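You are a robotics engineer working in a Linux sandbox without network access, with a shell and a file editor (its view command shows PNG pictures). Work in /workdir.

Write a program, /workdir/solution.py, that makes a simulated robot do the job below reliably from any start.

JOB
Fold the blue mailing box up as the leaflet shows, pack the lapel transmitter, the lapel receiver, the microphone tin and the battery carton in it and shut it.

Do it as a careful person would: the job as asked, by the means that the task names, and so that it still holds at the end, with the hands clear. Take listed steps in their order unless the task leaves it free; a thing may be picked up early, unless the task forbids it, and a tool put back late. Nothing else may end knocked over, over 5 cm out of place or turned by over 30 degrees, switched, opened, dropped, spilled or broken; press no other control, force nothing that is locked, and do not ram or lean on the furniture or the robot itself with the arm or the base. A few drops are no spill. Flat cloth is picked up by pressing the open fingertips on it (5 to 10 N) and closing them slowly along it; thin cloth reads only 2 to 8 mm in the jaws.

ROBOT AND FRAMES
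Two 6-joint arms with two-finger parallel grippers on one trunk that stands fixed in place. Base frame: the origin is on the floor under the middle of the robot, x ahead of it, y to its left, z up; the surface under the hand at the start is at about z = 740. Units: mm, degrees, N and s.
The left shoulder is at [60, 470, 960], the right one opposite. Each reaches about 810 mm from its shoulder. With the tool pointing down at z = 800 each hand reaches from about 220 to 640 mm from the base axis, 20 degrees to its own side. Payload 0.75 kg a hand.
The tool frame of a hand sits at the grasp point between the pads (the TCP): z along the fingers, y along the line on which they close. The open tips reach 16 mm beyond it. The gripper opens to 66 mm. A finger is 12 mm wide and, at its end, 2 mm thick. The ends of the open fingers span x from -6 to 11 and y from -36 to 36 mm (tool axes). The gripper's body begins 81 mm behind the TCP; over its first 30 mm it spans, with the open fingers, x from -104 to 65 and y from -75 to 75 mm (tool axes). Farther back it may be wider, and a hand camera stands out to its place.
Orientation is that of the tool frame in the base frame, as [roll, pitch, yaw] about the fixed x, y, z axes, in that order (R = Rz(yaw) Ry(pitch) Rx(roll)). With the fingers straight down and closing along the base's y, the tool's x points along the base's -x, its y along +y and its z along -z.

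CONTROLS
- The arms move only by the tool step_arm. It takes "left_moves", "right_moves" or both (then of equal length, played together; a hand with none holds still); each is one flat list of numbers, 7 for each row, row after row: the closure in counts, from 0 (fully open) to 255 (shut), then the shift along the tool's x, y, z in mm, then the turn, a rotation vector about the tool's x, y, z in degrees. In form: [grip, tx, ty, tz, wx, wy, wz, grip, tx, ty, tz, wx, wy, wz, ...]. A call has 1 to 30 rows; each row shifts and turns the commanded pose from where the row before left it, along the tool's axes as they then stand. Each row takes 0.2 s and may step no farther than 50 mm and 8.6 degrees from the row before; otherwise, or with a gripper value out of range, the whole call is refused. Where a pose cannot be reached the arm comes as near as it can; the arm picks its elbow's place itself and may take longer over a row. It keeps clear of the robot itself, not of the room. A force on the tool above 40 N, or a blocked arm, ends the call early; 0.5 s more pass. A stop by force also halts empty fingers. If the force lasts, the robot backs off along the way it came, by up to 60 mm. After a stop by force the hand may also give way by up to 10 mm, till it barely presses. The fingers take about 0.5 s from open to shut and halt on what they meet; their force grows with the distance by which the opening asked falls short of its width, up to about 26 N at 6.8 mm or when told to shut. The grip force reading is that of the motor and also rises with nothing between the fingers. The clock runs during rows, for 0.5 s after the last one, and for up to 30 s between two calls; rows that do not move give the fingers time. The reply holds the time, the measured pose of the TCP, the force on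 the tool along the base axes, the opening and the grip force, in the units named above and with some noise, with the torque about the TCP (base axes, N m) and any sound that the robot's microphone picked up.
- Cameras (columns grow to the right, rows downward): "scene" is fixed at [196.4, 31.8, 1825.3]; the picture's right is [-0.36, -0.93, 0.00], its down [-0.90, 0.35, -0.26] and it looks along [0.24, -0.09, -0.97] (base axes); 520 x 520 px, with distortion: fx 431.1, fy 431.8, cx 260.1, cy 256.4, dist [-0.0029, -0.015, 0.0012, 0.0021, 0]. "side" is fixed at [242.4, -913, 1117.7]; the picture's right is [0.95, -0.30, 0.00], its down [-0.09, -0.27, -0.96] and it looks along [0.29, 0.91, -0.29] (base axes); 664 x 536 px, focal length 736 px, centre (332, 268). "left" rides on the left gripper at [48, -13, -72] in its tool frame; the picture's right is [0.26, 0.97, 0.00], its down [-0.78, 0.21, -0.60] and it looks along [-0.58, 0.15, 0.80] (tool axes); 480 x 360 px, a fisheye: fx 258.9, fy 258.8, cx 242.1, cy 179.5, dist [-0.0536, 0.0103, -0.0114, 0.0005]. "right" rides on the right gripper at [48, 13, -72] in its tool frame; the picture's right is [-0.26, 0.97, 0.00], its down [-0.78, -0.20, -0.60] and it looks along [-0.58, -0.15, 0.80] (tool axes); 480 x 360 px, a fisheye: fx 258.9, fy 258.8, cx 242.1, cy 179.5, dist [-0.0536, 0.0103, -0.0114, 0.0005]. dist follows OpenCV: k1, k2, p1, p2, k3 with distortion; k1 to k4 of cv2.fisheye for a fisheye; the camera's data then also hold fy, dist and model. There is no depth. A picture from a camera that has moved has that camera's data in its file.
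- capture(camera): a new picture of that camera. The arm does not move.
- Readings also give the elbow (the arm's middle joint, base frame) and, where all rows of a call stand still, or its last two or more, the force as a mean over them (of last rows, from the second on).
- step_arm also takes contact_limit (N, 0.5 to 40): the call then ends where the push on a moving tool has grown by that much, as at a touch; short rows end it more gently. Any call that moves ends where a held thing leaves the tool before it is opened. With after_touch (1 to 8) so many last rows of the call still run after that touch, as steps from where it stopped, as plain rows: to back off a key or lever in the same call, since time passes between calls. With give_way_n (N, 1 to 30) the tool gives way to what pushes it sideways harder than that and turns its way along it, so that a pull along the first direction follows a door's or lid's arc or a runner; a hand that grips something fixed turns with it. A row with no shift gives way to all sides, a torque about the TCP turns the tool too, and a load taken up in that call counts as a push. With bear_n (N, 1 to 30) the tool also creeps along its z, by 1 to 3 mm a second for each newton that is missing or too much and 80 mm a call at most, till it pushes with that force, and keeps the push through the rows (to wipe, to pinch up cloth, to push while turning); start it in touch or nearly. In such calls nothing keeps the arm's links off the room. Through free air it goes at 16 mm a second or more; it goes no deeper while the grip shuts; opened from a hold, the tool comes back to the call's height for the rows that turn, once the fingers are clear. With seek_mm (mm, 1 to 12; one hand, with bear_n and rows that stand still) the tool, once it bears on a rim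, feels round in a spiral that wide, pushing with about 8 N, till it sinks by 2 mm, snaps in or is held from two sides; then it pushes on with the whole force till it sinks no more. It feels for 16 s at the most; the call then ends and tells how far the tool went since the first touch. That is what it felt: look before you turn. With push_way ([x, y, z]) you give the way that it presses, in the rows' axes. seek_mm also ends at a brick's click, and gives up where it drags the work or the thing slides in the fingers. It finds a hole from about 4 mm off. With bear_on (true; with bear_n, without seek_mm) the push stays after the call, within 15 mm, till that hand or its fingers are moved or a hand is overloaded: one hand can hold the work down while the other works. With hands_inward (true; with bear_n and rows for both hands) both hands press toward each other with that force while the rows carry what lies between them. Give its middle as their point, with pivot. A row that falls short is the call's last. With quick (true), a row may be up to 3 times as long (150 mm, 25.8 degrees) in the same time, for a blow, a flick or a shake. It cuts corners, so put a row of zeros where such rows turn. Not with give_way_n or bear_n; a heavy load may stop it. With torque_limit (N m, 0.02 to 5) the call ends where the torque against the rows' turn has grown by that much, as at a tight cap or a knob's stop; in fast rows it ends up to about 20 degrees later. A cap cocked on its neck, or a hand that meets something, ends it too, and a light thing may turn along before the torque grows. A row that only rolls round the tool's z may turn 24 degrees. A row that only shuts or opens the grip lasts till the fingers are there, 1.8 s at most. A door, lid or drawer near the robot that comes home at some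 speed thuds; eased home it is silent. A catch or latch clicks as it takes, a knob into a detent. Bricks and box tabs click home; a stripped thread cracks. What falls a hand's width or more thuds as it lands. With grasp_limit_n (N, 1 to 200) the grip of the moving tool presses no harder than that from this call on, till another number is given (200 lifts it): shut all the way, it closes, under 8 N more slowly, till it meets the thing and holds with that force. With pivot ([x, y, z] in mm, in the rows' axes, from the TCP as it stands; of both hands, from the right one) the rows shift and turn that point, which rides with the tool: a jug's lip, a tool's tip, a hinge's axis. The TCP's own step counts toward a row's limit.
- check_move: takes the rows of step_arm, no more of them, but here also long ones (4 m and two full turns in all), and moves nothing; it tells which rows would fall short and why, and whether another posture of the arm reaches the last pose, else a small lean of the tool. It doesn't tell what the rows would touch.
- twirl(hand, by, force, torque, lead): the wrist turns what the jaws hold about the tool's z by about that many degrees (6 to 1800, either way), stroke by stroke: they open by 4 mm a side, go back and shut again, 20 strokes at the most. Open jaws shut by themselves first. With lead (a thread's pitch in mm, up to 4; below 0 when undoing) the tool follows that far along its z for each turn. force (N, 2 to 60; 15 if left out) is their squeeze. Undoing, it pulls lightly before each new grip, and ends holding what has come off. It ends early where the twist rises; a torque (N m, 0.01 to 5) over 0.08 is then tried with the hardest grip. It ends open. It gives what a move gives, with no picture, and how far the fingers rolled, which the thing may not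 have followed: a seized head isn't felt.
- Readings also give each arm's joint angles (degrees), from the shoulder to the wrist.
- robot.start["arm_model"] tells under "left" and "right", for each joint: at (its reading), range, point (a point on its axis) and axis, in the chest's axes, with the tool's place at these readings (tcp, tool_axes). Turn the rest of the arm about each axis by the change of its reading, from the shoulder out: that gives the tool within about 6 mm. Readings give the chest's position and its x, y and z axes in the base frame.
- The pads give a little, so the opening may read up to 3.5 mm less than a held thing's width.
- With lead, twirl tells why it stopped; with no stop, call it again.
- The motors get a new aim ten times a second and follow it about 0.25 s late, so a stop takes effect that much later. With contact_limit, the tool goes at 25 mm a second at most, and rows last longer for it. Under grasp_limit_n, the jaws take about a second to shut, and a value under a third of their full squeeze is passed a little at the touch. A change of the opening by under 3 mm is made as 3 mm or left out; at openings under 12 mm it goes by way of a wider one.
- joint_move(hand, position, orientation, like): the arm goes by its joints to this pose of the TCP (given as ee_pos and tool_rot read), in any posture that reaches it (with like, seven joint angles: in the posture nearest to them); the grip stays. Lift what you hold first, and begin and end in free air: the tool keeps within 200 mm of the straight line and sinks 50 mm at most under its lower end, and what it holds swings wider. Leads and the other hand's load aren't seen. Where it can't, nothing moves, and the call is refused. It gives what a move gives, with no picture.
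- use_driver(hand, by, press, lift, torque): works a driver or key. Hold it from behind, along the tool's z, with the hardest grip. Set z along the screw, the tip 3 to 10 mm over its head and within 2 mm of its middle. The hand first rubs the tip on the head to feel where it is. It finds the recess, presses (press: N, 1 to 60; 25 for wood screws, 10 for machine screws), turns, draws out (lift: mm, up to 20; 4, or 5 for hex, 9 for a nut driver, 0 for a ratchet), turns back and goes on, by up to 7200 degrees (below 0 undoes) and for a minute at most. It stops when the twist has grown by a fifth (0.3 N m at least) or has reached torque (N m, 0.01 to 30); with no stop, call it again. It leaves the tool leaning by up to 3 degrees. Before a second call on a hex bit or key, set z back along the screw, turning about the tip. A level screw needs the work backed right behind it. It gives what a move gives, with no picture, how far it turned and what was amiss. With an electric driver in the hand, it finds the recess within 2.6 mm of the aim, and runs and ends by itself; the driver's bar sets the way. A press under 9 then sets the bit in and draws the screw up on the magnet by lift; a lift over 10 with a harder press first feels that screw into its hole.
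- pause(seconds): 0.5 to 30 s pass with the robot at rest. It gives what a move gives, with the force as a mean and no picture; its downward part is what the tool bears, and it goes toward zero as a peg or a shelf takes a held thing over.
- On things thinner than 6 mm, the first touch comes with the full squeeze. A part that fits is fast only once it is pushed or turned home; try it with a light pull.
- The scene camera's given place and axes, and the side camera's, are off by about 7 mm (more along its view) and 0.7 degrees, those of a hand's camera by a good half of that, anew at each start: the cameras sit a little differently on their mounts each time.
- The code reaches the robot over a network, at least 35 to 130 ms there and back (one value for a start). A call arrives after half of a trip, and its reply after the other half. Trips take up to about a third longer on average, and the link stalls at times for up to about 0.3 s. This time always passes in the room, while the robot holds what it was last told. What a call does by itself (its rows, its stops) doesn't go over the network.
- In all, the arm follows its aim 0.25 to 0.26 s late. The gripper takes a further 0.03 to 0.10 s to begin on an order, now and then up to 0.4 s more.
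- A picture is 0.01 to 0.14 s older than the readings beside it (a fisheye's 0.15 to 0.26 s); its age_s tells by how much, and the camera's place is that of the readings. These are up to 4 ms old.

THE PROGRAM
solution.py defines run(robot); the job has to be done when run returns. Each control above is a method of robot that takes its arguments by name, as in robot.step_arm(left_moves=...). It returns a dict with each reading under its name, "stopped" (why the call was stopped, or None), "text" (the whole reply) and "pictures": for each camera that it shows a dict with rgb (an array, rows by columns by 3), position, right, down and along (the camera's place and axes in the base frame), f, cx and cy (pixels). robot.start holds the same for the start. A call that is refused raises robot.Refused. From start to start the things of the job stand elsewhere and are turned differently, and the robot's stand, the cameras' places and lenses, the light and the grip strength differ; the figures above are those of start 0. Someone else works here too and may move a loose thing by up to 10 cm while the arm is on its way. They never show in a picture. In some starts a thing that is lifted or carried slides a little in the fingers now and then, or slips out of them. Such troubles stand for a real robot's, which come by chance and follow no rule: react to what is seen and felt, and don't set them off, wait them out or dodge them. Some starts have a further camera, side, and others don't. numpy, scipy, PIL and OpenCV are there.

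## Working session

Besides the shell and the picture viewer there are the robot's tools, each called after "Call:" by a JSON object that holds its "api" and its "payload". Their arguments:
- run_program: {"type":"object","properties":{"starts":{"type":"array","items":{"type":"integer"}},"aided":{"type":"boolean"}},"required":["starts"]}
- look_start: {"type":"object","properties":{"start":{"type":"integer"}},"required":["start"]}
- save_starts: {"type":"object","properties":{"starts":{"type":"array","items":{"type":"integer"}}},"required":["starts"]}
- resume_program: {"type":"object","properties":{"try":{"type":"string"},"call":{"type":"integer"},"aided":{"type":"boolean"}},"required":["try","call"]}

Start 0 reads:
clock: 0.0
left_ee_pos: [336.5, 108.4, 1012.9]
left_tool_rot: [179.0, -0.7, 179.7]
left_contact_force: [-0.9, -0.7, 0.0]
left_torque: [-0.01, -0.01, -0.02]
left_width: 66.1
left_grip_force: 0.1
left_joint angles: [52.6, 20.2, 0.0, 71.4, 0.0, 89.6, 52.3]
left_elbow: [157.1, 343.0, 1221.0]
right_ee_pos: [324.5, -138.8, 1037.7]
right_tool_rot: [-179.0, -0.7, -179.8]
right_contact_force: [0.1, -1.4, -0.5]
right_torque: [0.02, 0.03, 0.02]
right_width: 66.1
right_grip_force: 0.0
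right_joint angles: [51.4, 13.6, 0.0, 76.4, -0.1, 91.2, 51.1]
right_elbow: [140.1, -370.0, 1238.0]
chest position: [0.0, -0.0, 959.9]
chest axes: [[1.0, -0.0004, 0.0], [0.0004, 1.0, 0.0], [0.0, 0.0, 1.0]]
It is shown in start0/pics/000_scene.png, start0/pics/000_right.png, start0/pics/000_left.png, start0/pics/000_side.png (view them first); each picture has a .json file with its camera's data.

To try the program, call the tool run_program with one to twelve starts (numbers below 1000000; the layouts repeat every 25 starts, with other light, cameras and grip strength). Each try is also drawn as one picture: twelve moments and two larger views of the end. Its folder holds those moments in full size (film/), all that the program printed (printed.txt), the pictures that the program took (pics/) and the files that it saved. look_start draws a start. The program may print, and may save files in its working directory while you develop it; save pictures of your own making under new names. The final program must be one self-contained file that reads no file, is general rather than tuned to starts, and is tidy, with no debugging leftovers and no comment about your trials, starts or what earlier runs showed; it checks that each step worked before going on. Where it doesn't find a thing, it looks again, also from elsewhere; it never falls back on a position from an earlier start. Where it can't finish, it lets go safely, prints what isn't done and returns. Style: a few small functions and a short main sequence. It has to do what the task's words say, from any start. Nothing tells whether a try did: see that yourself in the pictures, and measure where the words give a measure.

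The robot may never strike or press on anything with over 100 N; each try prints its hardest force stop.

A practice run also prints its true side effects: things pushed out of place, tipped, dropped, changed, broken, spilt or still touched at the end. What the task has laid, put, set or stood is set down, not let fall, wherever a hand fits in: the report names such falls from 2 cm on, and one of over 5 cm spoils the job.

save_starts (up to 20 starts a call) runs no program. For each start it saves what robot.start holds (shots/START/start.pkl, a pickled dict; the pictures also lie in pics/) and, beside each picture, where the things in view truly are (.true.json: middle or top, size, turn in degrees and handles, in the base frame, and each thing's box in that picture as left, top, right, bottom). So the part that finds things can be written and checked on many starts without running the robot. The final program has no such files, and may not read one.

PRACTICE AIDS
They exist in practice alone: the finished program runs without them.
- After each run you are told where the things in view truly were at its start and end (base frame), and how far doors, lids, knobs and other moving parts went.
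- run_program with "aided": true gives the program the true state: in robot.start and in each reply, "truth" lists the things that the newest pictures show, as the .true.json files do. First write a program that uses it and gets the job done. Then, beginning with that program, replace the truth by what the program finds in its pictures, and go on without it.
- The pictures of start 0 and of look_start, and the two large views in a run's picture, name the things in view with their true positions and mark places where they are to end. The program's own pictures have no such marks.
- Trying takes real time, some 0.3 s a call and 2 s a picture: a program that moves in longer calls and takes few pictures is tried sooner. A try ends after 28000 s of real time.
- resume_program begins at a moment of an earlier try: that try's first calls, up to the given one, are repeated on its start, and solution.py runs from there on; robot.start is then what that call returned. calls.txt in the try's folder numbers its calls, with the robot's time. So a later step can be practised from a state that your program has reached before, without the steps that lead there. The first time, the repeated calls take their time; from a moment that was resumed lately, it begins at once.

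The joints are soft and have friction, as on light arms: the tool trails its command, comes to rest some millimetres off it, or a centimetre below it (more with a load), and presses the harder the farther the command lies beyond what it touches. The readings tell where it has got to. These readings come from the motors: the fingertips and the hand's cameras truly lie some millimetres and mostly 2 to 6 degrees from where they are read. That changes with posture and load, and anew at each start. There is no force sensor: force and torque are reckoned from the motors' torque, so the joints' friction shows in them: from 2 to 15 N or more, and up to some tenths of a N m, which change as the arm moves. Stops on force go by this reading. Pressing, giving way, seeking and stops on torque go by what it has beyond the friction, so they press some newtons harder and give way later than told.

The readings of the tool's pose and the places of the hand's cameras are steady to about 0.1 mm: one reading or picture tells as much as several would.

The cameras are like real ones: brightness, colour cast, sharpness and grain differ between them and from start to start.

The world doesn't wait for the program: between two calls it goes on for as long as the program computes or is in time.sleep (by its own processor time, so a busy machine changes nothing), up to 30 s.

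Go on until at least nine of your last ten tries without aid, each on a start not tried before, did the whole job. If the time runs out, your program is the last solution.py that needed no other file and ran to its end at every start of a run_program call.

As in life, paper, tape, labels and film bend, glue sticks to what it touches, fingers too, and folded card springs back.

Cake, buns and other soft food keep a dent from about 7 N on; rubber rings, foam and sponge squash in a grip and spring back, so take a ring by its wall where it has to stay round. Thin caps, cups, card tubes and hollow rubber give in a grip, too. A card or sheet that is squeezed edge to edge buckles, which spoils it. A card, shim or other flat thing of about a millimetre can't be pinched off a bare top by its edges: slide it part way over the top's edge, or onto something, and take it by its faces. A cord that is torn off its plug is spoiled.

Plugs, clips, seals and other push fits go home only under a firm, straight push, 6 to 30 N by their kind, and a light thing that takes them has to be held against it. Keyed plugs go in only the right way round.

```bash
cd /workdir; ls -laR . | head -50; cat start0/pics/*.json; nproc; free -g; python3 -c "import cv2, scipy, numpy; print(cv2.__version__, scipy.__version__, numpy.__version__)"; pip list 2>/dev/null
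```

```text
.:
total 16
drwxr-xr-x  4 agent agent 4096 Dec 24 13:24 .
drwxr-xr-x 22 root  root  4096 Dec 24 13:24 ..
drwxr-xr-x  2 agent agent 4096 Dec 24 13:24 pics
drwxr-xr-x  3 agent agent 4096 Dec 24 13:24 start0

./pics:
total 8
drwxr-xr-x 2 agent agent 4096 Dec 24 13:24 .
drwxr-xr-x 4 agent agent 4096 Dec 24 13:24 ..

./start0:
total 12
drwxr-xr-x 3 agent agent 4096 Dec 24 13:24 .
drwxr-xr-x 4 agent agent 4096 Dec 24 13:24 ..
drwxr-xr-x 2 agent agent 4096 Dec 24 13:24 pics

./start0/pics:
total 1440
drwxr-xr-x 2 agent agent   4096 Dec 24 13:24 .
drwxr-xr-x 3 agent agent   4096 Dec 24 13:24 ..
-rw-r--r-- 1 agent agent    272 Jan  1  1970 000_left.json
-rw-r--r-- 1 agent agent 261468 Jan  1  1970 000_left.png
-rw-r--r-- 1 agent agent    275 Jan  1  1970 000_right.json
-rw-r--r-- 1 agent agent 259064 Jan  1  1970 000_right.png
-rw-r--r-- 1 agent agent    274 Jan  1  1970 000_scene.json
-rw-r--r-- 1 agent agent 441907 Jan  1  1970 000_scene.png
-rw-r--r-- 1 agent agent    195 Jan  1  1970 000_side.json
-rw-r--r-- 1 agent agent 480816 Jan  1  1970 000_side.png
{"position": [288.9, 95.2, 1086.8], "right": [-0.2497, 0.9681, 0.0191], "down": [0.7849, 0.1908, 0.5894], "along": [0.5671, 0.1622, -0.8076], "f": 258.9, "cx": 242.1, "cy": 179.5, "fy": 258.8, "dist": [-0.0536, 0.0103, -0.0114, 0.0005], "model": "fisheye", "age_s": 0.209}{"position": [277.2, -124.8, 1110.6], "right": [0.2526, 0.9674, -0.022], "down": [0.7839, -0.1912, 0.5907], "along": [0.5672, -0.1665, -0.8066], "f": 258.9, "cx": 242.1, "cy": 179.5, "fy": 258.8, "dist": [-0.0536, 0.0103, -0.0114, 0.0005], "model": "fisheye", "age_s": 0.169}{"position": [196.4, 31.8, 1825.3], "right": [-0.3637, -0.9315, 0.0], "down": [-0.8996, 0.3512, -0.2597], "along": [0.2419, -0.0944, -0.9657], "f": 431.1, "cx": 260.1, "cy": 256.4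, "fy": 431.8, "dist": [-0.0029, -0.015, 0.0012, 0.0021, 0], "model": "radial", "age_s": 0.014}{"position": [242.4, -913.0, 1117.7], "right": [0.9544, -0.2986, 0.0], "down": [-0.0857, -0.2739, -0.9579], "along": [0.286, 0.9142, -0.287], "f": 735.9, "cx": 332.0, "cy": 268.0, "age_s": 0.028}2
               total        used        free      shared  buff/cache   available
Mem:               3           0           3           0           0           3
Swap:              0           0           0
4.12.0 1.16.1 2.3.5
```

View /workdir/start0/pics/000_scene.png

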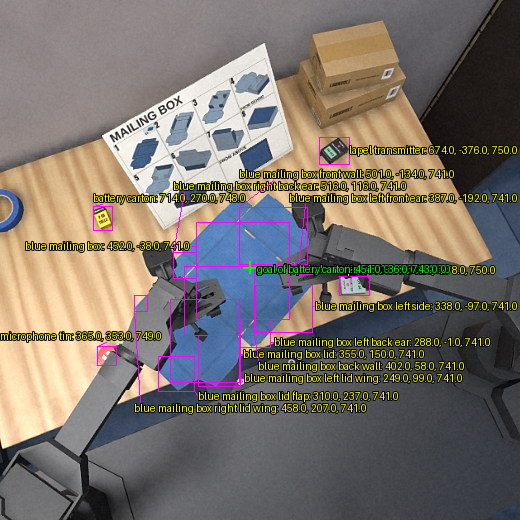

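View /workdir/start0/pics/000_right.png

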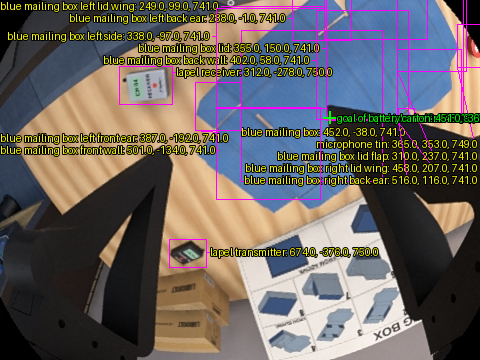

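View /workdir/start0/pics/000_left.png

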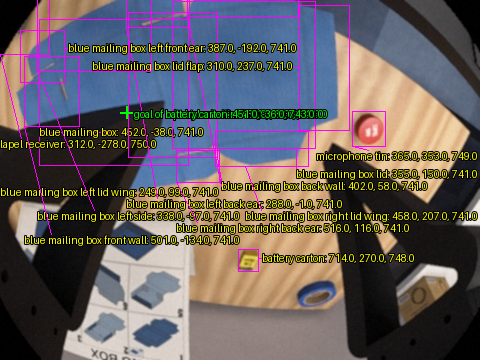

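View /workdir/start0/pics/000_side.png

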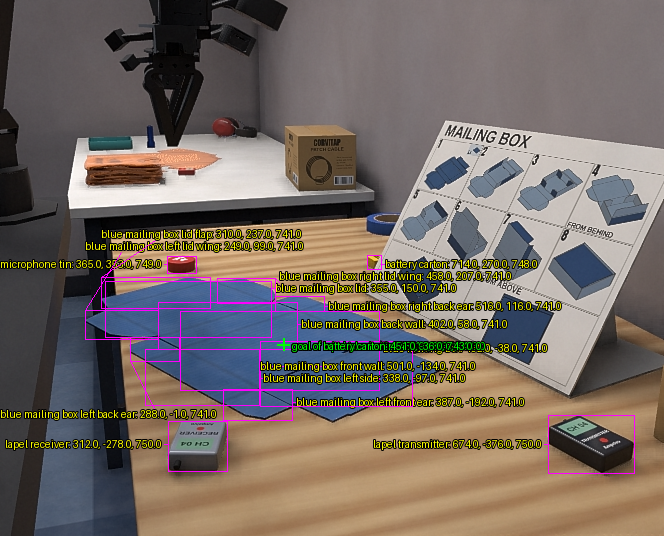

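Call:
{"api": "save_starts", "payload": {"starts": [0,1,2,3,4,5,6,7,8,9,10,11,12,13,14,15,16,17,18,19]}}

```text
shots/0: start.pkl, pics/000_scene.true.json, pics/000_right.true.json, pics/000_left.true.json, pics/000_side.true.json
shots/1: start.pkl, pics/000_scene.true.json, pics/000_right.true.json, pics/000_left.true.json, pics/000_side.true.json
shots/2: start.pkl, pics/000_scene.true.json, pics/000_right.true.json, pics/000_left.true.json, pics/000_side.true.json
shots/3: start.pkl, pics/000_scene.true.json, pics/000_right.true.json, pics/000_left.true.json, pics/000_side.true.json
shots/4: start.pkl, pics/000_scene.true.json, pics/000_right.true.json, pics/000_left.true.json, pics/000_side.true.json
shots/5: start.pkl, pics/000_scene.true.json, pics/000_right.true.json, pics/000_left.true.json, pics/000_side.true.json
shots/6: start.pkl, pics/000_scene.true.json, pics/000_right.true.json, pics/000_left.true.json, pics/000_side.true.json
shots/7: start.pkl, pics/000_scene.true.json, pics/000_right.true.json, pics/000_left.true.json, pics/000_side.true.json
shots/8: start.pkl, pics/000_scene.true.json, pics/000_right.true.json, pics/000_left.true.json, pics/000_side.true.json
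shots/9: start.pkl, pics/000_scene.true.json, pics/000_right.true.json, pics/000_left.true.json, pics/000_side.true.json
shots/10: start.pkl, pics/000_scene.true.json, pics/000_right.true.json, pics/000_left.true.json, pics/000_side.true.json
shots/11: start.pkl, pics/000_scene.true.json, pics/000_right.true.json, pics/000_left.true.json, pics/000_side.true.json
shots/12: start.pkl, pics/000_scene.true.json, pics/000_right.true.json, pics/000_left.true.json, pics/000_side.true.json
shots/13: start.pkl, pics/000_scene.true.json, pics/000_right.true.json, pics/000_left.true.json, pics/000_side.true.json
shots/14: start.pkl, pics/000_scene.true.json, pics/000_right.true.json, pics/000_left.true.json, pics/000_side.true.json
shots/15: start.pkl, pics/000_scene.true.json, pics/000_right.true.json, pics/000_left.true.json, pics/000_side.true.json
shots/16: start.pkl, pics/000_scene.true.json, pics/000_right.true.json, pics/000_left.true.json, pics/000_side.true.json
shots/17: start.pkl, pics/000_scene.true.json, pics/000_right.true.json, pics/000_left.true.json, pics/000_side.true.json
shots/18: start.pkl, pics/000_scene.true.json, pics/000_right.true.json, pics/000_left.true.json, pics/000_side.true.json
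shots/19: start.pkl, pics/000_scene.true.json, pics/000_right.true.json, pics/000_left.true.json, pics/000_side.true.json
```

```bash
cd /workdir; ls -R shots | head -40; cat shots/0/pics/*scene*.true.json
```

```text
shots:
0
1
10
11
12
13
14
15
16
17
18
19
2
3
4
5
6
7
8
9

shots/0:
pics
start.pkl

shots/0/pics:
000_left.json
000_left.png
000_left.true.json
000_right.json
000_right.png
000_right.true.json
000_scene.json
000_scene.png
000_scene.true.json
000_side.json
000_side.png
000_side.true.json

{"time_s": 0.0, "things": [{"name": "blue mailing box", "centre": [452.0, -38.0, 741.0], "size": [203.0, 163.0, 3.0], "yaw": 27.0, "tilt": 0, "foot_top_z": [740.0, 743.0], "box": [196, 222, 289, 319]}, {"name": "lapel transmitter", "centre": [674.0, -376.0, 750.0], "size": [46.0, 75.0, 20.0], "yaw": 16.0, "tilt": 0, "foot_top_z": [740.0, 760.0], "box": [319, 137, 349, 164]}, {"name": "blue mailing box inside", "top": [451.0, -36.0, 743.0], "size": [176.0, 126.0], "yaw": 27.0}, {"name": "lapel receiver", "centre": [312.0, -278.0, 750.0], "size": [46.0, 71.0, 20.0], "yaw": 162.0, "tilt": 0, "foot_top_z": [740.0, 760.0], "box": [339, 276, 369, 295]}, {"name": "microphone tin", "centre": [365.0, 353.0, 749.0], "size": [49.0, 49.0, 19.0], "yaw": 36.0, "tilt": 0, "foot_top_z": [740.0, 759.0], "box": [97, 346, 116, 365]}, {"name": "battery carton", "centre": [714.0, 270.0, 748.0], "size": [31.0, 54.0, 17.0], "yaw": -85.0, "tilt": 0, "foot_top_z": [740.0, 757.0], "box": [93, 206, 112, 230]}, {"name": "blue mailing box lid", "centre": [355.0, 150.0, 741.0], "moves": "turns", "axis": [0.89, 0.46, 0.0], "pivot": [390.0, 82.0, 741.0], "now": -0.0, "shut_open": [90.0, 0.0], "box": [170, 299, 239, 382]}, {"name": "blue mailing box back wall", "centre": [402.0, 58.0, 741.0], "moves": "turns",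 "axis": [0.89, 0.46, 0.0], "pivot": [414.0, 35.0, 741.0], "now": -0.0, "shut_open": [90.0, 0.0], "box": [184, 266, 254, 335]}, {"name": "blue mailing box left lid wing", "centre": [249.0, 99.0, 741.0], "handles": [[228.0, 102.0, 741.0]], "moves": "turns", "axis": [-0.46, 0.89, 0.0], "pivot": [268.0, 105.0, 741.0], "now": 0.0, "shut_open": [90.0, 0.0], "box": [198, 335, 240, 386]}, {"name": "blue mailing box left back ear", "centre": [288.0, -1.0, 741.0], "handles": [[287.0, 24.0, 741.0]], "moves": "turns", "axis": [0.89, 0.46, 0.0], "pivot": [301.0, -27.0, 741.0], "now": 0.0, "shut_open": [90.0, 0.0], "box": [240, 319, 270, 347]}, {"name": "blue mailing box lid flap", "centre": [310.0, 237.0, 741.0], "handles": [[303.0, 251.0, 741.0]], "moves": "turns", "axis": [0.89, 0.46, 0.0], "pivot": [320.0, 218.0, 741.0], "now": 0.0, "shut_open": [90.0, 0.0], "box": [158, 356, 194, 391]}, {"name": "blue mailing box left side", "centre": [338.0, -97.0, 741.0], "moves": "turns", "axis": [-0.46, 0.89, 0.0], "pivot": [361.0, -84.0, 741.0], "now": 0.0, "shut_open": [90.0, 0.0], "box": [255, 285, 312, 332]}, {"name": "blue mailing box left front ear", "centre": [387.0, -192.0, 741.0], "handles": [[407.0, -208.0, 741.0]], "moves": "turns", "axis": [-0.89, -0.46, 0.0], "pivot": [373.0, -166.0, 741.0], "now": -0.0, "shut_open": [90.0, 0.0], "box": [298, 267, 312, 274]}, {"name": "blue mailing box right lid wing", "centre": [458.0, 207.0, 741.0], "handles": [[467.0, 225.0, 741.0]], "moves": "turns", "axis": [0.46, -0.89, 0.0], "pivot": [441.0, 194.0, 741.0], "now": 0.0, "shut_open": [90.0, 0.0], "box": [134, 295, 147, 311]}, {"name": "blue mailing box right back ear", "centre": [516.0, 116.0, 741.0], "handles": [[502.0, 134.0, 741.0]], "moves": "turns", "axis": [0.89, 0.46, 0.0], "pivot": [530.0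, 91.0, 741.0], "now": 0.0, "shut_open": [90.0, 0.0], "box": [173, 252, 196, 278]}, {"name": "blue mailing box front wall", "centre": [501.0, -134.0, 741.0], "moves": "turns", "axis": [-0.89, -0.46, 0.0], "pivot": [489.0, -110.0, 741.0], "now": -0.0, "shut_open": [90.0, 0.0], "box": [239, 207, 307, 264]}]}
```

```bash
cd /workdir; cat > /tmp/a.py <<'E'
import json,glob,pickle,numpy as np
for s in range(20):
    th={}
    for f in glob.glob(f'shots/{s}/pics/*.true.json'):
        for t in json.load(open(f))['things']: th[t['name']]=t
    b=th['blue mailing box']
    print(s,b['centre'],b['size'],b['yaw'],[ (k[:9],th[k]['centre'][:2],th[k]['yaw']) for k in th if 'box' not in k], len(th))
d=pickle.load(open('shots/0/start.pkl','rb'))
for k,v in d.items():
    if k!='pictures': print(k,v)
print({k:list(v) for k,v in d['pictures'].items()})
E
python3 /tmp/a.py
python3 -c "
from PIL import Image
im=Image.open('shots/0/pics/000_side.png').crop((370,110,650,400)).resize((1120,1160),Image.LANCZOS); im.save('/tmp/l.png')
"
```

```text
0 [452.0, -38.0, 741.0] [203.0, 163.0, 3.0] 27.0 [('lapel tra', [674.0, -376.0], 16.0), ('lapel rec', [312.0, -278.0], 162.0), ('microphon', [365.0, 353.0], 36.0), ('battery c', [714.0, 270.0], -85.0)] 16
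1 [389.0, -157.0, 741.0] [203.0, 163.0, 3.0] -3.0 [('lapel tra', [559.0, -528.0], -101.0), ('lapel rec', [445.0, -467.0], 23.0), ('microphon', [399.0, 285.0], -160.0), ('battery c', [274.0, 321.0], 97.0)] 16
2 [450.0, 104.0, 741.0] [203.0, 163.0, 3.0] 3.0 [('lapel tra', [385.0, -352.0], 41.0), ('lapel rec', [537.0, -336.0], -178.0), ('microphon', [277.0, 434.0], 39.0), ('battery c', [424.0, 506.0], 158.0)] 16
3 [413.0, -109.0, 741.0] [203.0, 163.0, 3.0] 7.0 [('lapel tra', [642.0, -336.0], -158.0), ('lapel rec', [407.0, -406.0], -148.0), ('microphon', [526.0, 289.0], 114.0), ('battery c', [354.0, 322.0], 98.0)] 16
4 [380.0, -31.0, 741.0] [203.0, 163.0, 3.0] 20.0 [('lapel tra', [582.0, -278.0], 11.0), ('lapel rec', [617.0, -388.0], -92.0), ('microphon', [431.0, 357.0], 63.0), ('battery c', [626.0, 308.0], -44.0)] 16
5 [451.0, -54.0, 741.0] [203.0, 163.0, 3.0] 17.0 [('lapel tra', [473.0, -329.0], -14.0), ('lapel rec', [628.0, -361.0], -119.0), ('microphon', [562.0, 298.0], 133.0), ('battery c', [512.0, 439.0], -14.0)] 16
6 [403.0, -41.0, 741.0] [203.0, 163.0, 3.0] 12.0 [('lapel tra', [248.0, -291.0], -82.0), ('lapel rec', [442.0, -377.0], -112.0), ('microphon', [329.0, 447.0], 140.0), ('battery c', [499.0, 367.0], 66.0)] 16
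7 [424.0, 38.0, 741.0] [203.0, 163.0, 3.0] -9.0 [('lapel tra', [374.0, -306.0], 45.0), ('lapel rec', [544.0, -331.0], -29.0), ('microphon', [694.0, 319.0], -38.0), ('battery c', [475.0, 491.0], -116.0)] 16
8 [375.0, 64.0, 741.0] [203.0, 163.0, 3.0] -34.0 [('lapel tra', [445.0, -357.0], 172.0), ('lapel rec', [345.0, -229.0], 41.0), ('microphon', [387.0, 585.0], 156.0), ('battery c', [337.0, 468.0], 150.0)] 16
9 [362.0, 77.0, 741.0] [203.0, 163.0, 3.0] -12.0 [('lapel tra', [373.0, -286.0], 49.0), ('lapel rec', [541.0, -254.0], 1.0), ('microphon', [664.0, 331.0], -170.0), ('battery c', [316.0, 447.0], -45.0)] 16
10 [388.0, -31.0, 741.0] [203.0, 163.0, 3.0] 1.0 [('lapel tra', [514.0, -312.0], -90.0), ('lapel rec', [383.0, -343.0], -22.0), ('microphon', [565.0, 422.0], -160.0), ('battery c', [548.0, 304.0], 34.0)] 16
11 [439.0, 167.0, 741.0] [203.0, 163.0, 3.0] -174.0 [('lapel tra', [425.0, -308.0], 4.0), ('lapel rec', [280.0, -326.0], 88.0), ('microphon', [252.0, 352.0], -31.0), ('battery c', [395.0, 462.0], 70.0)] 16
12 [438.0, -47.0, 741.0] [203.0, 163.0, 3.0] -15.0 [('lapel tra', [385.0, -338.0], -3.0), ('lapel rec', [473.0, -421.0], -102.0), ('microphon', [313.0, 323.0], -106.0), ('battery c', [470.0, 432.0], -41.0)] 16
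13 [452.0, 107.0, 741.0] [203.0, 163.0, 3.0] 154.0 [('lapel tra', [563.0, -224.0], 60.0), ('lapel rec', [399.0, -309.0], 68.0), ('microphon', [367.0, 455.0], -19.0), ('battery c', [581.0, 460.0], 91.0)] 16
14 [468.0, 45.0, 741.0] [203.0, 163.0, 3.0] -178.0 [('lapel tra', [453.0, -394.0], -91.0), ('lapel rec', [513.0, -314.0], -76.0), ('microphon', [589.0, 347.0], 150.0), ('battery c', [370.0, 361.0], 123.0)] 16
15 [444.0, -81.0, 741.0] [203.0, 163.0, 3.0] 17.0 [('lapel tra', [522.0, -424.0], -85.0), ('lapel rec', [412.0, -380.0], -82.0), ('microphon', [267.0, 292.0], 91.0), ('battery c', [409.0, 385.0], -128.0)] 16
16 [479.0, 66.0, 741.0] [203.0, 163.0, 3.0] 164.0 [('lapel tra', [566.0, -394.0], -9.0), ('lapel rec', [376.0, -395.0], -72.0), ('microphon', [324.0, 358.0], -9.0), ('battery c', [590.0, 309.0], 67.0)] 16
17 [409.0, -120.0, 741.0] [203.0, 163.0, 3.0] 17.0 [('lapel tra', [555.0, -396.0], -116.0), ('lapel rec', [433.0, -570.0], 178.0), ('microphon', [521.0, 387.0], 127.0), ('battery c', [526.0, 282.0], 124.0)] 16
18 [438.0, 66.0, 741.0] [203.0, 163.0, 3.0] -6.0 [('lapel tra', [564.0, -338.0], -118.0), ('lapel rec', [270.0, -272.0], -46.0), ('microphon', [294.0, 415.0], -38.0), ('battery c', [497.0, 513.0], -133.0)] 16
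19 [407.0, -72.0, 741.0] [203.0, 163.0, 3.0] -12.0 [('lapel tra', [620.0, -379.0], -99.0), ('lapel rec', [438.0, -435.0], 13.0), ('microphon', [329.0, 305.0], -53.0), ('battery c', [453.0, 354.0], -78.0)] 16
stopped None
text clock: 0.0
left_ee_pos: [336.5, 108.4, 1012.9]
left_tool_rot: [179.0, -0.7, 179.7]
left_contact_force: [-0.9, -0.7, 0.0]
left_torque: [-0.01, -0.01, -0.02]
left_width: 66.1
left_grip_force: 0.1
left_joint angles: [52.6, 20.2, 0.0, 71.4, 0.0, 89.6, 52.3]
left_elbow: [157.1, 343.0, 1221.0]
right_ee_pos: [324.5, -138.8, 1037.7]
right_tool_rot: [-179.0, -0.7, -179.8]
right_contact_force: [0.1, -1.4, -0.5]
right_torque: [0.02, 0.03, 0.02]
right_width: 66.1
right_grip_force: 0.0
right_joint angles: [51.4, 13.6, 0.0, 76.4, -0.1, 91.2, 51.1]
right_elbow: [140.1, -370.0, 1238.0]
chest position: [0.0, -0.0, 959.9]
chest axes: [[1.0, -0.0004, 0.0], [0.0004, 1.0, 0.0], [0.0, 0.0, 1.0]]
clock 0.0
left_ee_pos [336.5, 108.4, 1012.9]
left_tool_rot [179.0, -0.7, 179.7]
left_contact_force [-0.9, -0.7, 0.0]
left_torque [-0.01, -0.01, -0.02]
left_width 66.1
left_grip_force 0.1
left_joint angles [52.6, 20.2, 0.0, 71.4, 0.0, 89.6, 52.3]
left_elbow [157.1, 343.0, 1221.0]
right_ee_pos [324.5, -138.8, 1037.7]
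right_tool_rot [-179.0, -0.7, -179.8]
right_contact_force [0.1, -1.4, -0.5]
right_torque [0.02, 0.03, 0.02]
right_width 66.1
right_grip_force 0.0
right_joint angles [51.4, 13.6, 0.0, 76.4, -0.1, 91.2, 51.1]
right_elbow [140.1, -370.0, 1238.0]
chest position [0.0, -0.0, 959.9]
chest axes [[1.0, -0.0004, 0.0], [0.0004, 1.0, 0.0], [0.0, 0.0, 1.0]]
arm_model {'left': {'at': [52.61, 20.19, 0.0, 71.44, 0.01, 89.64, 52.26], 'range': [[-175.0, 175.0], [-104.0, 70.0], [0.0, 0.0], [2.0, 178.0], [-175.0, 175.0], [-105.0, 126.0], [-175.0, 175.0]], 'point': [[60.0, 470.0, -48.0], [60.0, 470.0, 0.0], [60.0, 470.0, 0.0], [156.8, 343.3, 261.0], [278.2, 184.5, 255.3], [338.9, 105.0, 252.5], [337.5, 106.9, 147.7]], 'axis': [[0.0, 0.0, -1.0], [0.7945, 0.6072, 0.0], [0.0, 0.0, 0.0], [0.7945, 0.6072, 0.0], [-0.607, 0.7942, 0.0285], [0.7945, 0.6072, -0.0002], [0.0136, -0.0176, 0.9998]], 'slides': [False, False, False, False, False, False, False], 'tcp': [336.3, 108.6, 52.8], 'tool_axes': [[-0.9999, 0.0052, 0.0129], [0.0054, 0.9998, 0.0175], [-0.0128, 0.0176, -0.9998]]}, 'right': {'at': [51.43, 13.59, 0.0, 76.44, -0.07, 91.24, 51.14], 'range': [[-175.0, 175.0], [-104.0, 70.0], [0.0, 0.0], [2.0, 178.0], [-175.0, 175.0], [-105.0, 126.0], [-175.0, 175.0]], 'point': [[60.0, -470.0, -48.1], [60.0, -470.0, 0.0], [60.0, -470.0, 0.0], [140.0, -369.6, 277.6], [264.7, -213.3, 277.5], [327.1, -135.1, 277.4], [325.7, -137.0, 172.7]], 'axis': [[0.0, 0.0, 1.0], [-0.7818, 0.6235, 0.0], [0.0, 0.0, 0.0], [-0.7818, 0.6235, 0.0], [0.6235, 0.7818, -0.0006], [-0.7818, 0.6235, -0.0012], [-0.013, -0.0182, -0.9998]], 'slides': [False, False, False, False, False, False, False], 'tcp': [324.6, -138.7, 77.7], 'tool_axes': [[-0.9999, -0.0041, 0.0122], [-0.0043, 0.9998, -0.0181], [-0.0122, -0.0182, -0.9998]]}}
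{'scene': ['position', 'right', 'down', 'along', 'f', 'cx', 'cy', 'fy', 'dist', 'model', 'age_s', 'rgb'], 'right': ['position', 'right', 'down', 'along', 'f', 'cx', 'cy', 'fy', 'dist', 'model', 'age_s', 'rgb'], 'left': ['position', 'right', 'down', 'along', 'f', 'cx', 'cy', 'fy', 'dist', 'model', 'age_s', 'rgb'], 'side': ['position', 'right', 'down', 'along', 'f', 'cx', 'cy', 'age_s', 'rgb']}
```

View /tmp/l.png

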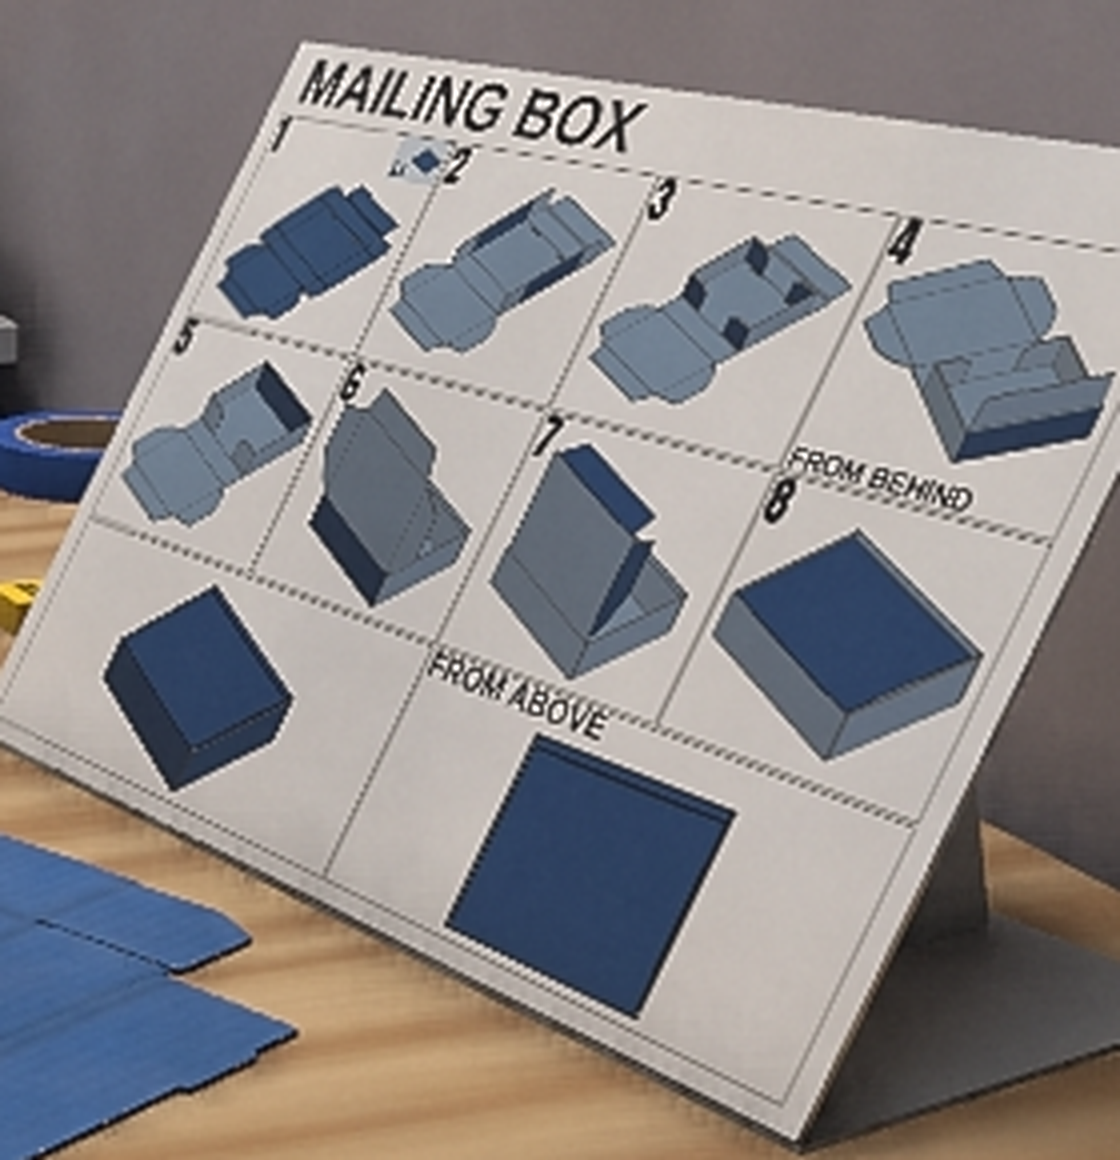

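Call:
{"api": "save_starts", "payload": {"starts": [20,21,22,23,24]}}

```text
shots/20: start.pkl, pics/000_scene.true.json, pics/000_right.true.json, pics/000_left.true.json, pics/000_side.true.json
shots/21: start.pkl, pics/000_scene.true.json, pics/000_right.true.json, pics/000_left.true.json, pics/000_side.true.json
shots/22: start.pkl, pics/000_scene.true.json, pics/000_right.true.json, pics/000_left.true.json, pics/000_side.true.json
shots/23: start.pkl, pics/000_scene.true.json, pics/000_right.true.json, pics/000_left.true.json, pics/000_side.true.json
shots/24: start.pkl, pics/000_scene.true.json, pics/000_right.true.json, pics/000_left.true.json, pics/000_side.true.json
```

```bash
cd /workdir; cat > /tmp/a.py <<'E'
import json,glob,pickle,numpy as np
from PIL import Image
for s in range(25):
    th={}
    for f in glob.glob(f'shots/{s}/pics/*.true.json'):
        for t in json.load(open(f))['things']: th[t['name']]=t
    b=th['blue mailing box']
    d=pickle.load(open(f'shots/{s}/start.pkl','rb'))
    print(s,b['centre'],b['yaw'],list(d['pictures']),np.round(d['pictures']['scene']['position']), d['arm_model']['left']['point'][1], d['chest position'],[th[k]['size'] for k in th if 'box' not in k])
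    if s in (1,10,11):
        a=np.radians(b['yaw']);R=np.array([[np.cos(a),-np.sin(a),0],[np.sin(a),np.cos(a),0],[0,0,1]]);c=np.array(b['centre'])
        L=lambda p:np.round(R.T@(np.array(p)-c),0)
        for k,t in th.items():
            if 'pivot' in t: print('   ',k,'c',L(t['centre']),'piv',L(t['pivot']),'ax',np.round(R.T@t['axis'],1),'h',[L(h) for h in t.get('handles',[])],t['shut_open'])
ims=[Image.open(f'shots/{s}/pics/000_scene.png') for s in range(25)]
for k in range(2):
    M=Image.new('RGB',(520*4,520*3))
    for i in range(12): M.paste(ims[1+k*12+i],((i%4)*520,(i//4)*520))
    M.save(f'/tmp/m{k}.png')
E
python3 /tmp/a.py
```

```text
0 [452.0, -38.0, 741.0] 27.0 ['scene', 'right', 'left', 'side'] [ 196.   32. 1825.] [60.0, 470.0, 0.0] [0.0, -0.0, 959.9] [[46.0, 75.0, 20.0], [46.0, 71.0, 20.0], [49.0, 49.0, 19.0], [31.0, 54.0, 17.0]]
1 [389.0, -157.0, 741.0] -3.0 ['scene', 'right', 'left', 'side'] [ -72. -348. 2180.] [60.0, 470.0, 0.0] [-0.1, 0.0, 960.1] [[46.0, 75.0, 20.0], [46.0, 71.0, 20.0], [49.0, 49.0, 19.0], [31.0, 54.0, 17.0]]
    blue mailing box left back ear c [-128.  108.    0.] piv [-128.   79.    0.] ax [1. 0. 0.] h [array([-117.,  131.,    0.])] [90.0, 0.0]
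    blue mailing box left lid wing c [-116.  215.    0.] piv [-96. 212.   0.] ax [-0.  1.  0.] h [array([-133.,  228.,    0.])] [90.0, 0.0]
    blue mailing box front wall c [  -0. -108.    0.] piv [  0. -81.   0.] ax [-1. -0.  0.] h [] [90.0, 0.0]
    blue mailing box wall top c [   0. -138.    0.] piv [   0. -134.    0.] ax [-1. -0.  0.] h [] [90.0, 0.0]
    blue mailing box inner wall c [  -0. -167.    0.] piv [   0. -141.    0.] ax [-1. -0.  0.] h [array([  -0., -185.,    0.])] [90.0, 0.0]
    blue mailing box back wall c [  0. 109.   0.] piv [ 1. 82.  0.] ax [1. 0. 0.] h [] [90.0, 0.0]
    blue mailing box lid c [  1. 211.   0.] piv [  1. 135.   0.] ax [1. 0. 0.] h [] [90.0, 0.0]
    blue mailing box left front ear c [-128. -107.    0.] piv [-128.  -78.    0.] ax [-1. -0.  0.] h [array([-117., -129.,    0.])] [90.0, 0.0]
    blue mailing box right front ear c [ 128. -107.    0.] piv [129. -78.   0.] ax [-1. -0.  0.] h [array([ 124., -130.,    0.])] [90.0, 0.0]
    blue mailing box left side c [-128.    0.    0.] piv [-101.    1.    0.] ax [-0.  1.  0.] h [] [90.0, 0.0]
2 [450.0, 104.0, 741.0] 3.0 ['scene', 'right', 'left', 'side'] [  80.  152. 1801.] [60.0, 470.0, 0.0] [-0.0, 0.1, 960.0] [[46.0, 75.0, 20.0], [46.0, 71.0, 20.0], [49.0, 49.0, 19.0], [31.0, 54.0, 17.0]]
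3 [413.0, -109.0, 741.0] 7.0 ['scene', 'right', 'left', 'side'] [ 193.  185. 1806.] [60.0, 470.0, 0.0] [-0.2, 0.0, 959.9] [[46.0, 75.0, 20.0], [46.0, 71.0, 20.0], [49.0, 49.0, 19.0], [31.0, 54.0, 17.0]]
4 [380.0, -31.0, 741.0] 20.0 ['scene', 'right', 'left', 'side'] [ 232.  204. 1788.] [60.0, 470.0, 0.0] [-0.0, -0.1, 959.9] [[46.0, 75.0, 20.0], [46.0, 71.0, 20.0], [49.0, 49.0, 19.0], [31.0, 54.0, 17.0]]
5 [451.0, -54.0, 741.0] 17.0 ['scene', 'right', 'left', 'side'] [ 232.  -26. 1806.] [60.0, 470.0, 0.0] [0.2, -0.1, 960.0] [[46.0, 75.0, 20.0], [46.0, 71.0, 20.0], [49.0, 49.0, 19.0], [31.0, 54.0, 17.0]]
6 [403.0, -41.0, 741.0] 12.0 ['scene', 'right', 'left', 'side'] [  20.  166. 2150.] [60.0, 470.0, 0.0] [-0.1, -0.1, 960.1] [[46.0, 75.0, 20.0], [46.0, 71.0, 20.0], [49.0, 49.0, 19.0], [31.0, 54.0, 17.0]]
7 [424.0, 38.0, 741.0] -9.0 ['scene', 'right', 'left', 'side'] [ 653.   15. 1833.] [60.0, 470.0, 0.0] [0.0, 0.1, 960.1] [[46.0, 75.0, 20.0], [46.0, 71.0, 20.0], [49.0, 49.0, 19.0], [31.0, 54.0, 17.0]]
8 [375.0, 64.0, 741.0] -34.0 ['scene', 'right', 'left', 'side'] [   3. -182. 2152.] [60.0, 470.0, 0.0] [0.1, -0.1, 960.1] [[46.0, 75.0, 20.0], [46.0, 71.0, 20.0], [49.0, 49.0, 19.0], [31.0, 54.0, 17.0]]
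9 [362.0, 77.0, 741.0] -12.0 ['scene', 'right', 'left', 'side'] [ 174.   68. 1817.] [60.0, 470.0, 0.0] [0.2, -0.0, 959.9] [[46.0, 75.0, 20.0], [46.0, 71.0, 20.0], [49.0, 49.0, 19.0], [31.0, 54.0, 17.0]]
10 [388.0, -31.0, 741.0] 1.0 ['scene', 'right', 'left', 'side'] [  50.   53. 2129.] [60.0, 470.0, 0.0] [0.0, 0.0, 960.1] [[46.0, 75.0, 20.0], [46.0, 71.0, 20.0], [49.0, 49.0, 19.0], [31.0, 54.0, 17.0]]
    blue mailing box front wall c [  -1. -109.    0.] piv [ -0. -82.   0.] ax [-1.  0.  0.] h [] [90.0, 0.0]
    blue mailing box left lid wing c [-116.  215.    0.] piv [-96. 212.   0.] ax [0. 1. 0.] h [array([-133.,  227.,    0.])] [90.0, 0.0]
    blue mailing box lid c [  1. 211.   0.] piv [  0. 134.   0.] ax [ 1. -0.  0.] h [] [90.0, 0.0]
    blue mailing box back wall c [  1. 108.   0.] piv [ 0. 81.  0.] ax [ 1. -0.  0.] h [] [90.0, 0.0]
    blue mailing box wall top c [  -0. -139.    0.] piv [  -0. -135.    0.] ax [-1.  0.  0.] h [] [90.0, 0.0]
    blue mailing box left back ear c [-127.  107.    0.] piv [-129.   78.    0.] ax [ 1. -0.  0.] h [array([-117.,  130.,    0.])] [90.0, 0.0]
    blue mailing box left front ear c [-129. -108.    0.] piv [-129.  -78.    0.] ax [-1.  0.  0.] h [array([-118., -130.,    0.])] [90.0, 0.0]
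    blue mailing box inner wall c [  -1. -168.    0.] piv [  -0. -142.    0.] ax [-1.  0.  0.] h [array([  -1., -186.,    0.])] [90.0, 0.0]
    blue mailing box left side c [-128.    0.    0.] piv [-102.   -0.    0.] ax [0. 1. 0.] h [] [90.0, 0.0]
    blue mailing box lid flap c [  1. 309.   0.] piv [  1. 287.   0.] ax [ 1. -0.  0.] h [array([  2., 324.,   0.])] [90.0, 0.0]
11 [439.0, 167.0, 741.0] -174.0 ['scene', 'right', 'left', 'side'] [ -15.   90. 1786.] [60.0, 470.0, 0.0] [-0.1, 0.0, 960.1] [[46.0, 75.0, 20.0], [46.0, 71.0, 20.0], [49.0, 49.0, 19.0], [31.0, 54.0, 17.0]]
    blue mailing box inner wall c [   0. -168.    0.] piv [   0. -142.    0.] ax [-1. -0.  0.] h [array([   1., -186.,    0.])] [90.0, 0.0]
    blue mailing box wall top c [   0. -139.    0.] piv [  -0. -135.    0.] ax [-1. -0.  0.] h [] [90.0, 0.0]
    blue mailing box front wall c [  -0. -109.    0.] piv [ -1. -81.   0.] ax [-1. -0.  0.] h [] [90.0, 0.0]
    blue mailing box right lid wing c [116. 215.   0.] piv [ 96. 211.   0.] ax [ 0. -1.  0.] h [array([132., 227.,   0.])] [90.0, 0.0]
    blue mailing box left front ear c [-128. -108.    0.] piv [-129.  -79.    0.] ax [-1. -0.  0.] h [array([-117., -130.,    0.])] [90.0, 0.0]
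    blue mailing box right back ear c [127. 108.   0.] piv [128.  79.   0.] ax [1. 0. 0.] h [array([122., 131.,   0.])] [90.0, 0.0]
    blue mailing box lid c [ -1. 211.   0.] piv [ -1. 135.   0.] ax [1. 0. 0.] h [] [90.0, 0.0]
    blue mailing box right front ear c [ 129. -107.    0.] piv [129. -78.   0.] ax [-1. -0.  0.] h [array([ 124., -130.,    0.])] [90.0, 0.0]
    blue mailing box lid flap c [ -2. 310.   0.] piv [ -2. 288.   0.] ax [1. 0. 0.] h [array([ -2., 324.,   0.])] [90.0, 0.0]
    blue mailing box back wall c [ -1. 108.   0.] piv [-0. 81.  0.] ax [1. 0. 0.] h [] [90.0, 0.0]
12 [438.0, -47.0, 741.0] -15.0 ['scene', 'right', 'left', 'side'] [ 506.   92. 2193.] [60.0, 470.0, 0.0] [0.0, -0.0, 960.0] [[46.0, 75.0, 20.0], [46.0, 71.0, 20.0], [49.0, 49.0, 19.0], [31.0, 54.0, 17.0]]
13 [452.0, 107.0, 741.0] 154.0 ['scene', 'right', 'left', 'side'] [ 208. -206. 1778.] [60.0, 470.0, 0.0] [0.0, 0.1, 960.2] [[46.0, 75.0, 20.0], [46.0, 71.0, 20.0], [49.0, 49.0, 19.0], [31.0, 54.0, 17.0]]
14 [468.0, 45.0, 741.0] -178.0 ['scene', 'right', 'left', 'side'] [ 148. -139. 1814.] [60.0, 470.0, 0.0] [-0.1, -0.1, 959.8] [[46.0, 75.0, 20.0], [46.0, 71.0, 20.0], [49.0, 49.0, 19.0], [31.0, 54.0, 17.0]]
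15 [444.0, -81.0, 741.0] 17.0 ['scene', 'right', 'left', 'side'] [ 165.  -24. 1823.] [60.0, 470.0, 0.0] [0.1, -0.1, 960.0] [[46.0, 75.0, 20.0], [46.0, 71.0, 20.0], [49.0, 49.0, 19.0], [31.0, 54.0, 17.0]]
16 [479.0, 66.0, 741.0] 164.0 ['scene', 'right', 'left', 'side'] [ 477.   62. 1807.] [60.0, 470.0, 0.0] [0.0, 0.0, 960.1] [[46.0, 75.0, 20.0], [46.0, 71.0, 20.0], [49.0, 49.0, 19.0], [31.0, 54.0, 17.0]]
17 [409.0, -120.0, 741.0] 17.0 ['scene', 'right', 'left', 'side'] [ 105.  -82. 1852.] [60.0, 470.0, 0.0] [0.3, -0.2, 959.8] [[46.0, 75.0, 20.0], [46.0, 71.0, 20.0], [49.0, 49.0, 19.0], [31.0, 54.0, 17.0]]
18 [438.0, 66.0, 741.0] -6.0 ['scene', 'right', 'left', 'side'] [ -80.  -27. 2155.] [60.0, 470.0, 0.0] [0.0, -0.0, 960.2] [[46.0, 75.0, 20.0], [46.0, 71.0, 20.0], [49.0, 49.0, 19.0], [31.0, 54.0, 17.0]]
19 [407.0, -72.0, 741.0] -12.0 ['scene', 'right', 'left', 'side'] [  15.  -28. 2136.] [60.0, 470.0, 0.0] [0.1, -0.1, 959.9] [[46.0, 75.0, 20.0], [46.0, 71.0, 20.0], [49.0, 49.0, 19.0], [31.0, 54.0, 17.0]]
20 [387.0, -3.0, 741.0] -12.0 ['scene', 'right', 'left', 'side'] [1.000e+00 1.370e+02 2.184e+03] [60.0, 470.0, 0.0] [0.0, 0.0, 960.0] [[46.0, 75.0, 20.0], [46.0, 71.0, 20.0], [49.0, 49.0, 19.0], [31.0, 54.0, 17.0]]
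21 [417.0, -71.0, 741.0] -10.0 ['scene', 'right', 'left', 'side'] [ -12.  -93. 2169.] [60.0, 470.0, 0.0] [0.1, -0.2, 960.0] [[46.0, 75.0, 20.0], [46.0, 71.0, 20.0], [49.0, 49.0, 19.0], [31.0, 54.0, 17.0]]
22 [411.0, -75.0, 741.0] 25.0 ['scene', 'right', 'left', 'side'] [ 561.  -70. 1861.] [60.0, 470.0, 0.0] [-0.1, -0.1, 960.1] [[46.0, 75.0, 20.0], [46.0, 71.0, 20.0], [49.0, 49.0, 19.0], [31.0, 54.0, 17.0]]
23 [487.0, 7.0, 741.0] -3.0 ['scene', 'right', 'left', 'side'] [-100. -156. 2088.] [60.0, 470.0, 0.0] [-0.1, 0.2, 959.9] [[46.0, 75.0, 20.0], [46.0, 71.0, 20.0], [49.0, 49.0, 19.0], [31.0, 54.0, 17.0]]
24 [420.0, -53.0, 741.0] 5.0 ['scene', 'right', 'left', 'side'] [ 132.  146. 1928.] [60.0, 470.0, 0.0] [-0.1, -0.1, 959.9] [[46.0, 75.0, 20.0], [46.0, 71.0, 20.0], [49.0, 49.0, 19.0], [31.0, 54.0, 17.0]]
```

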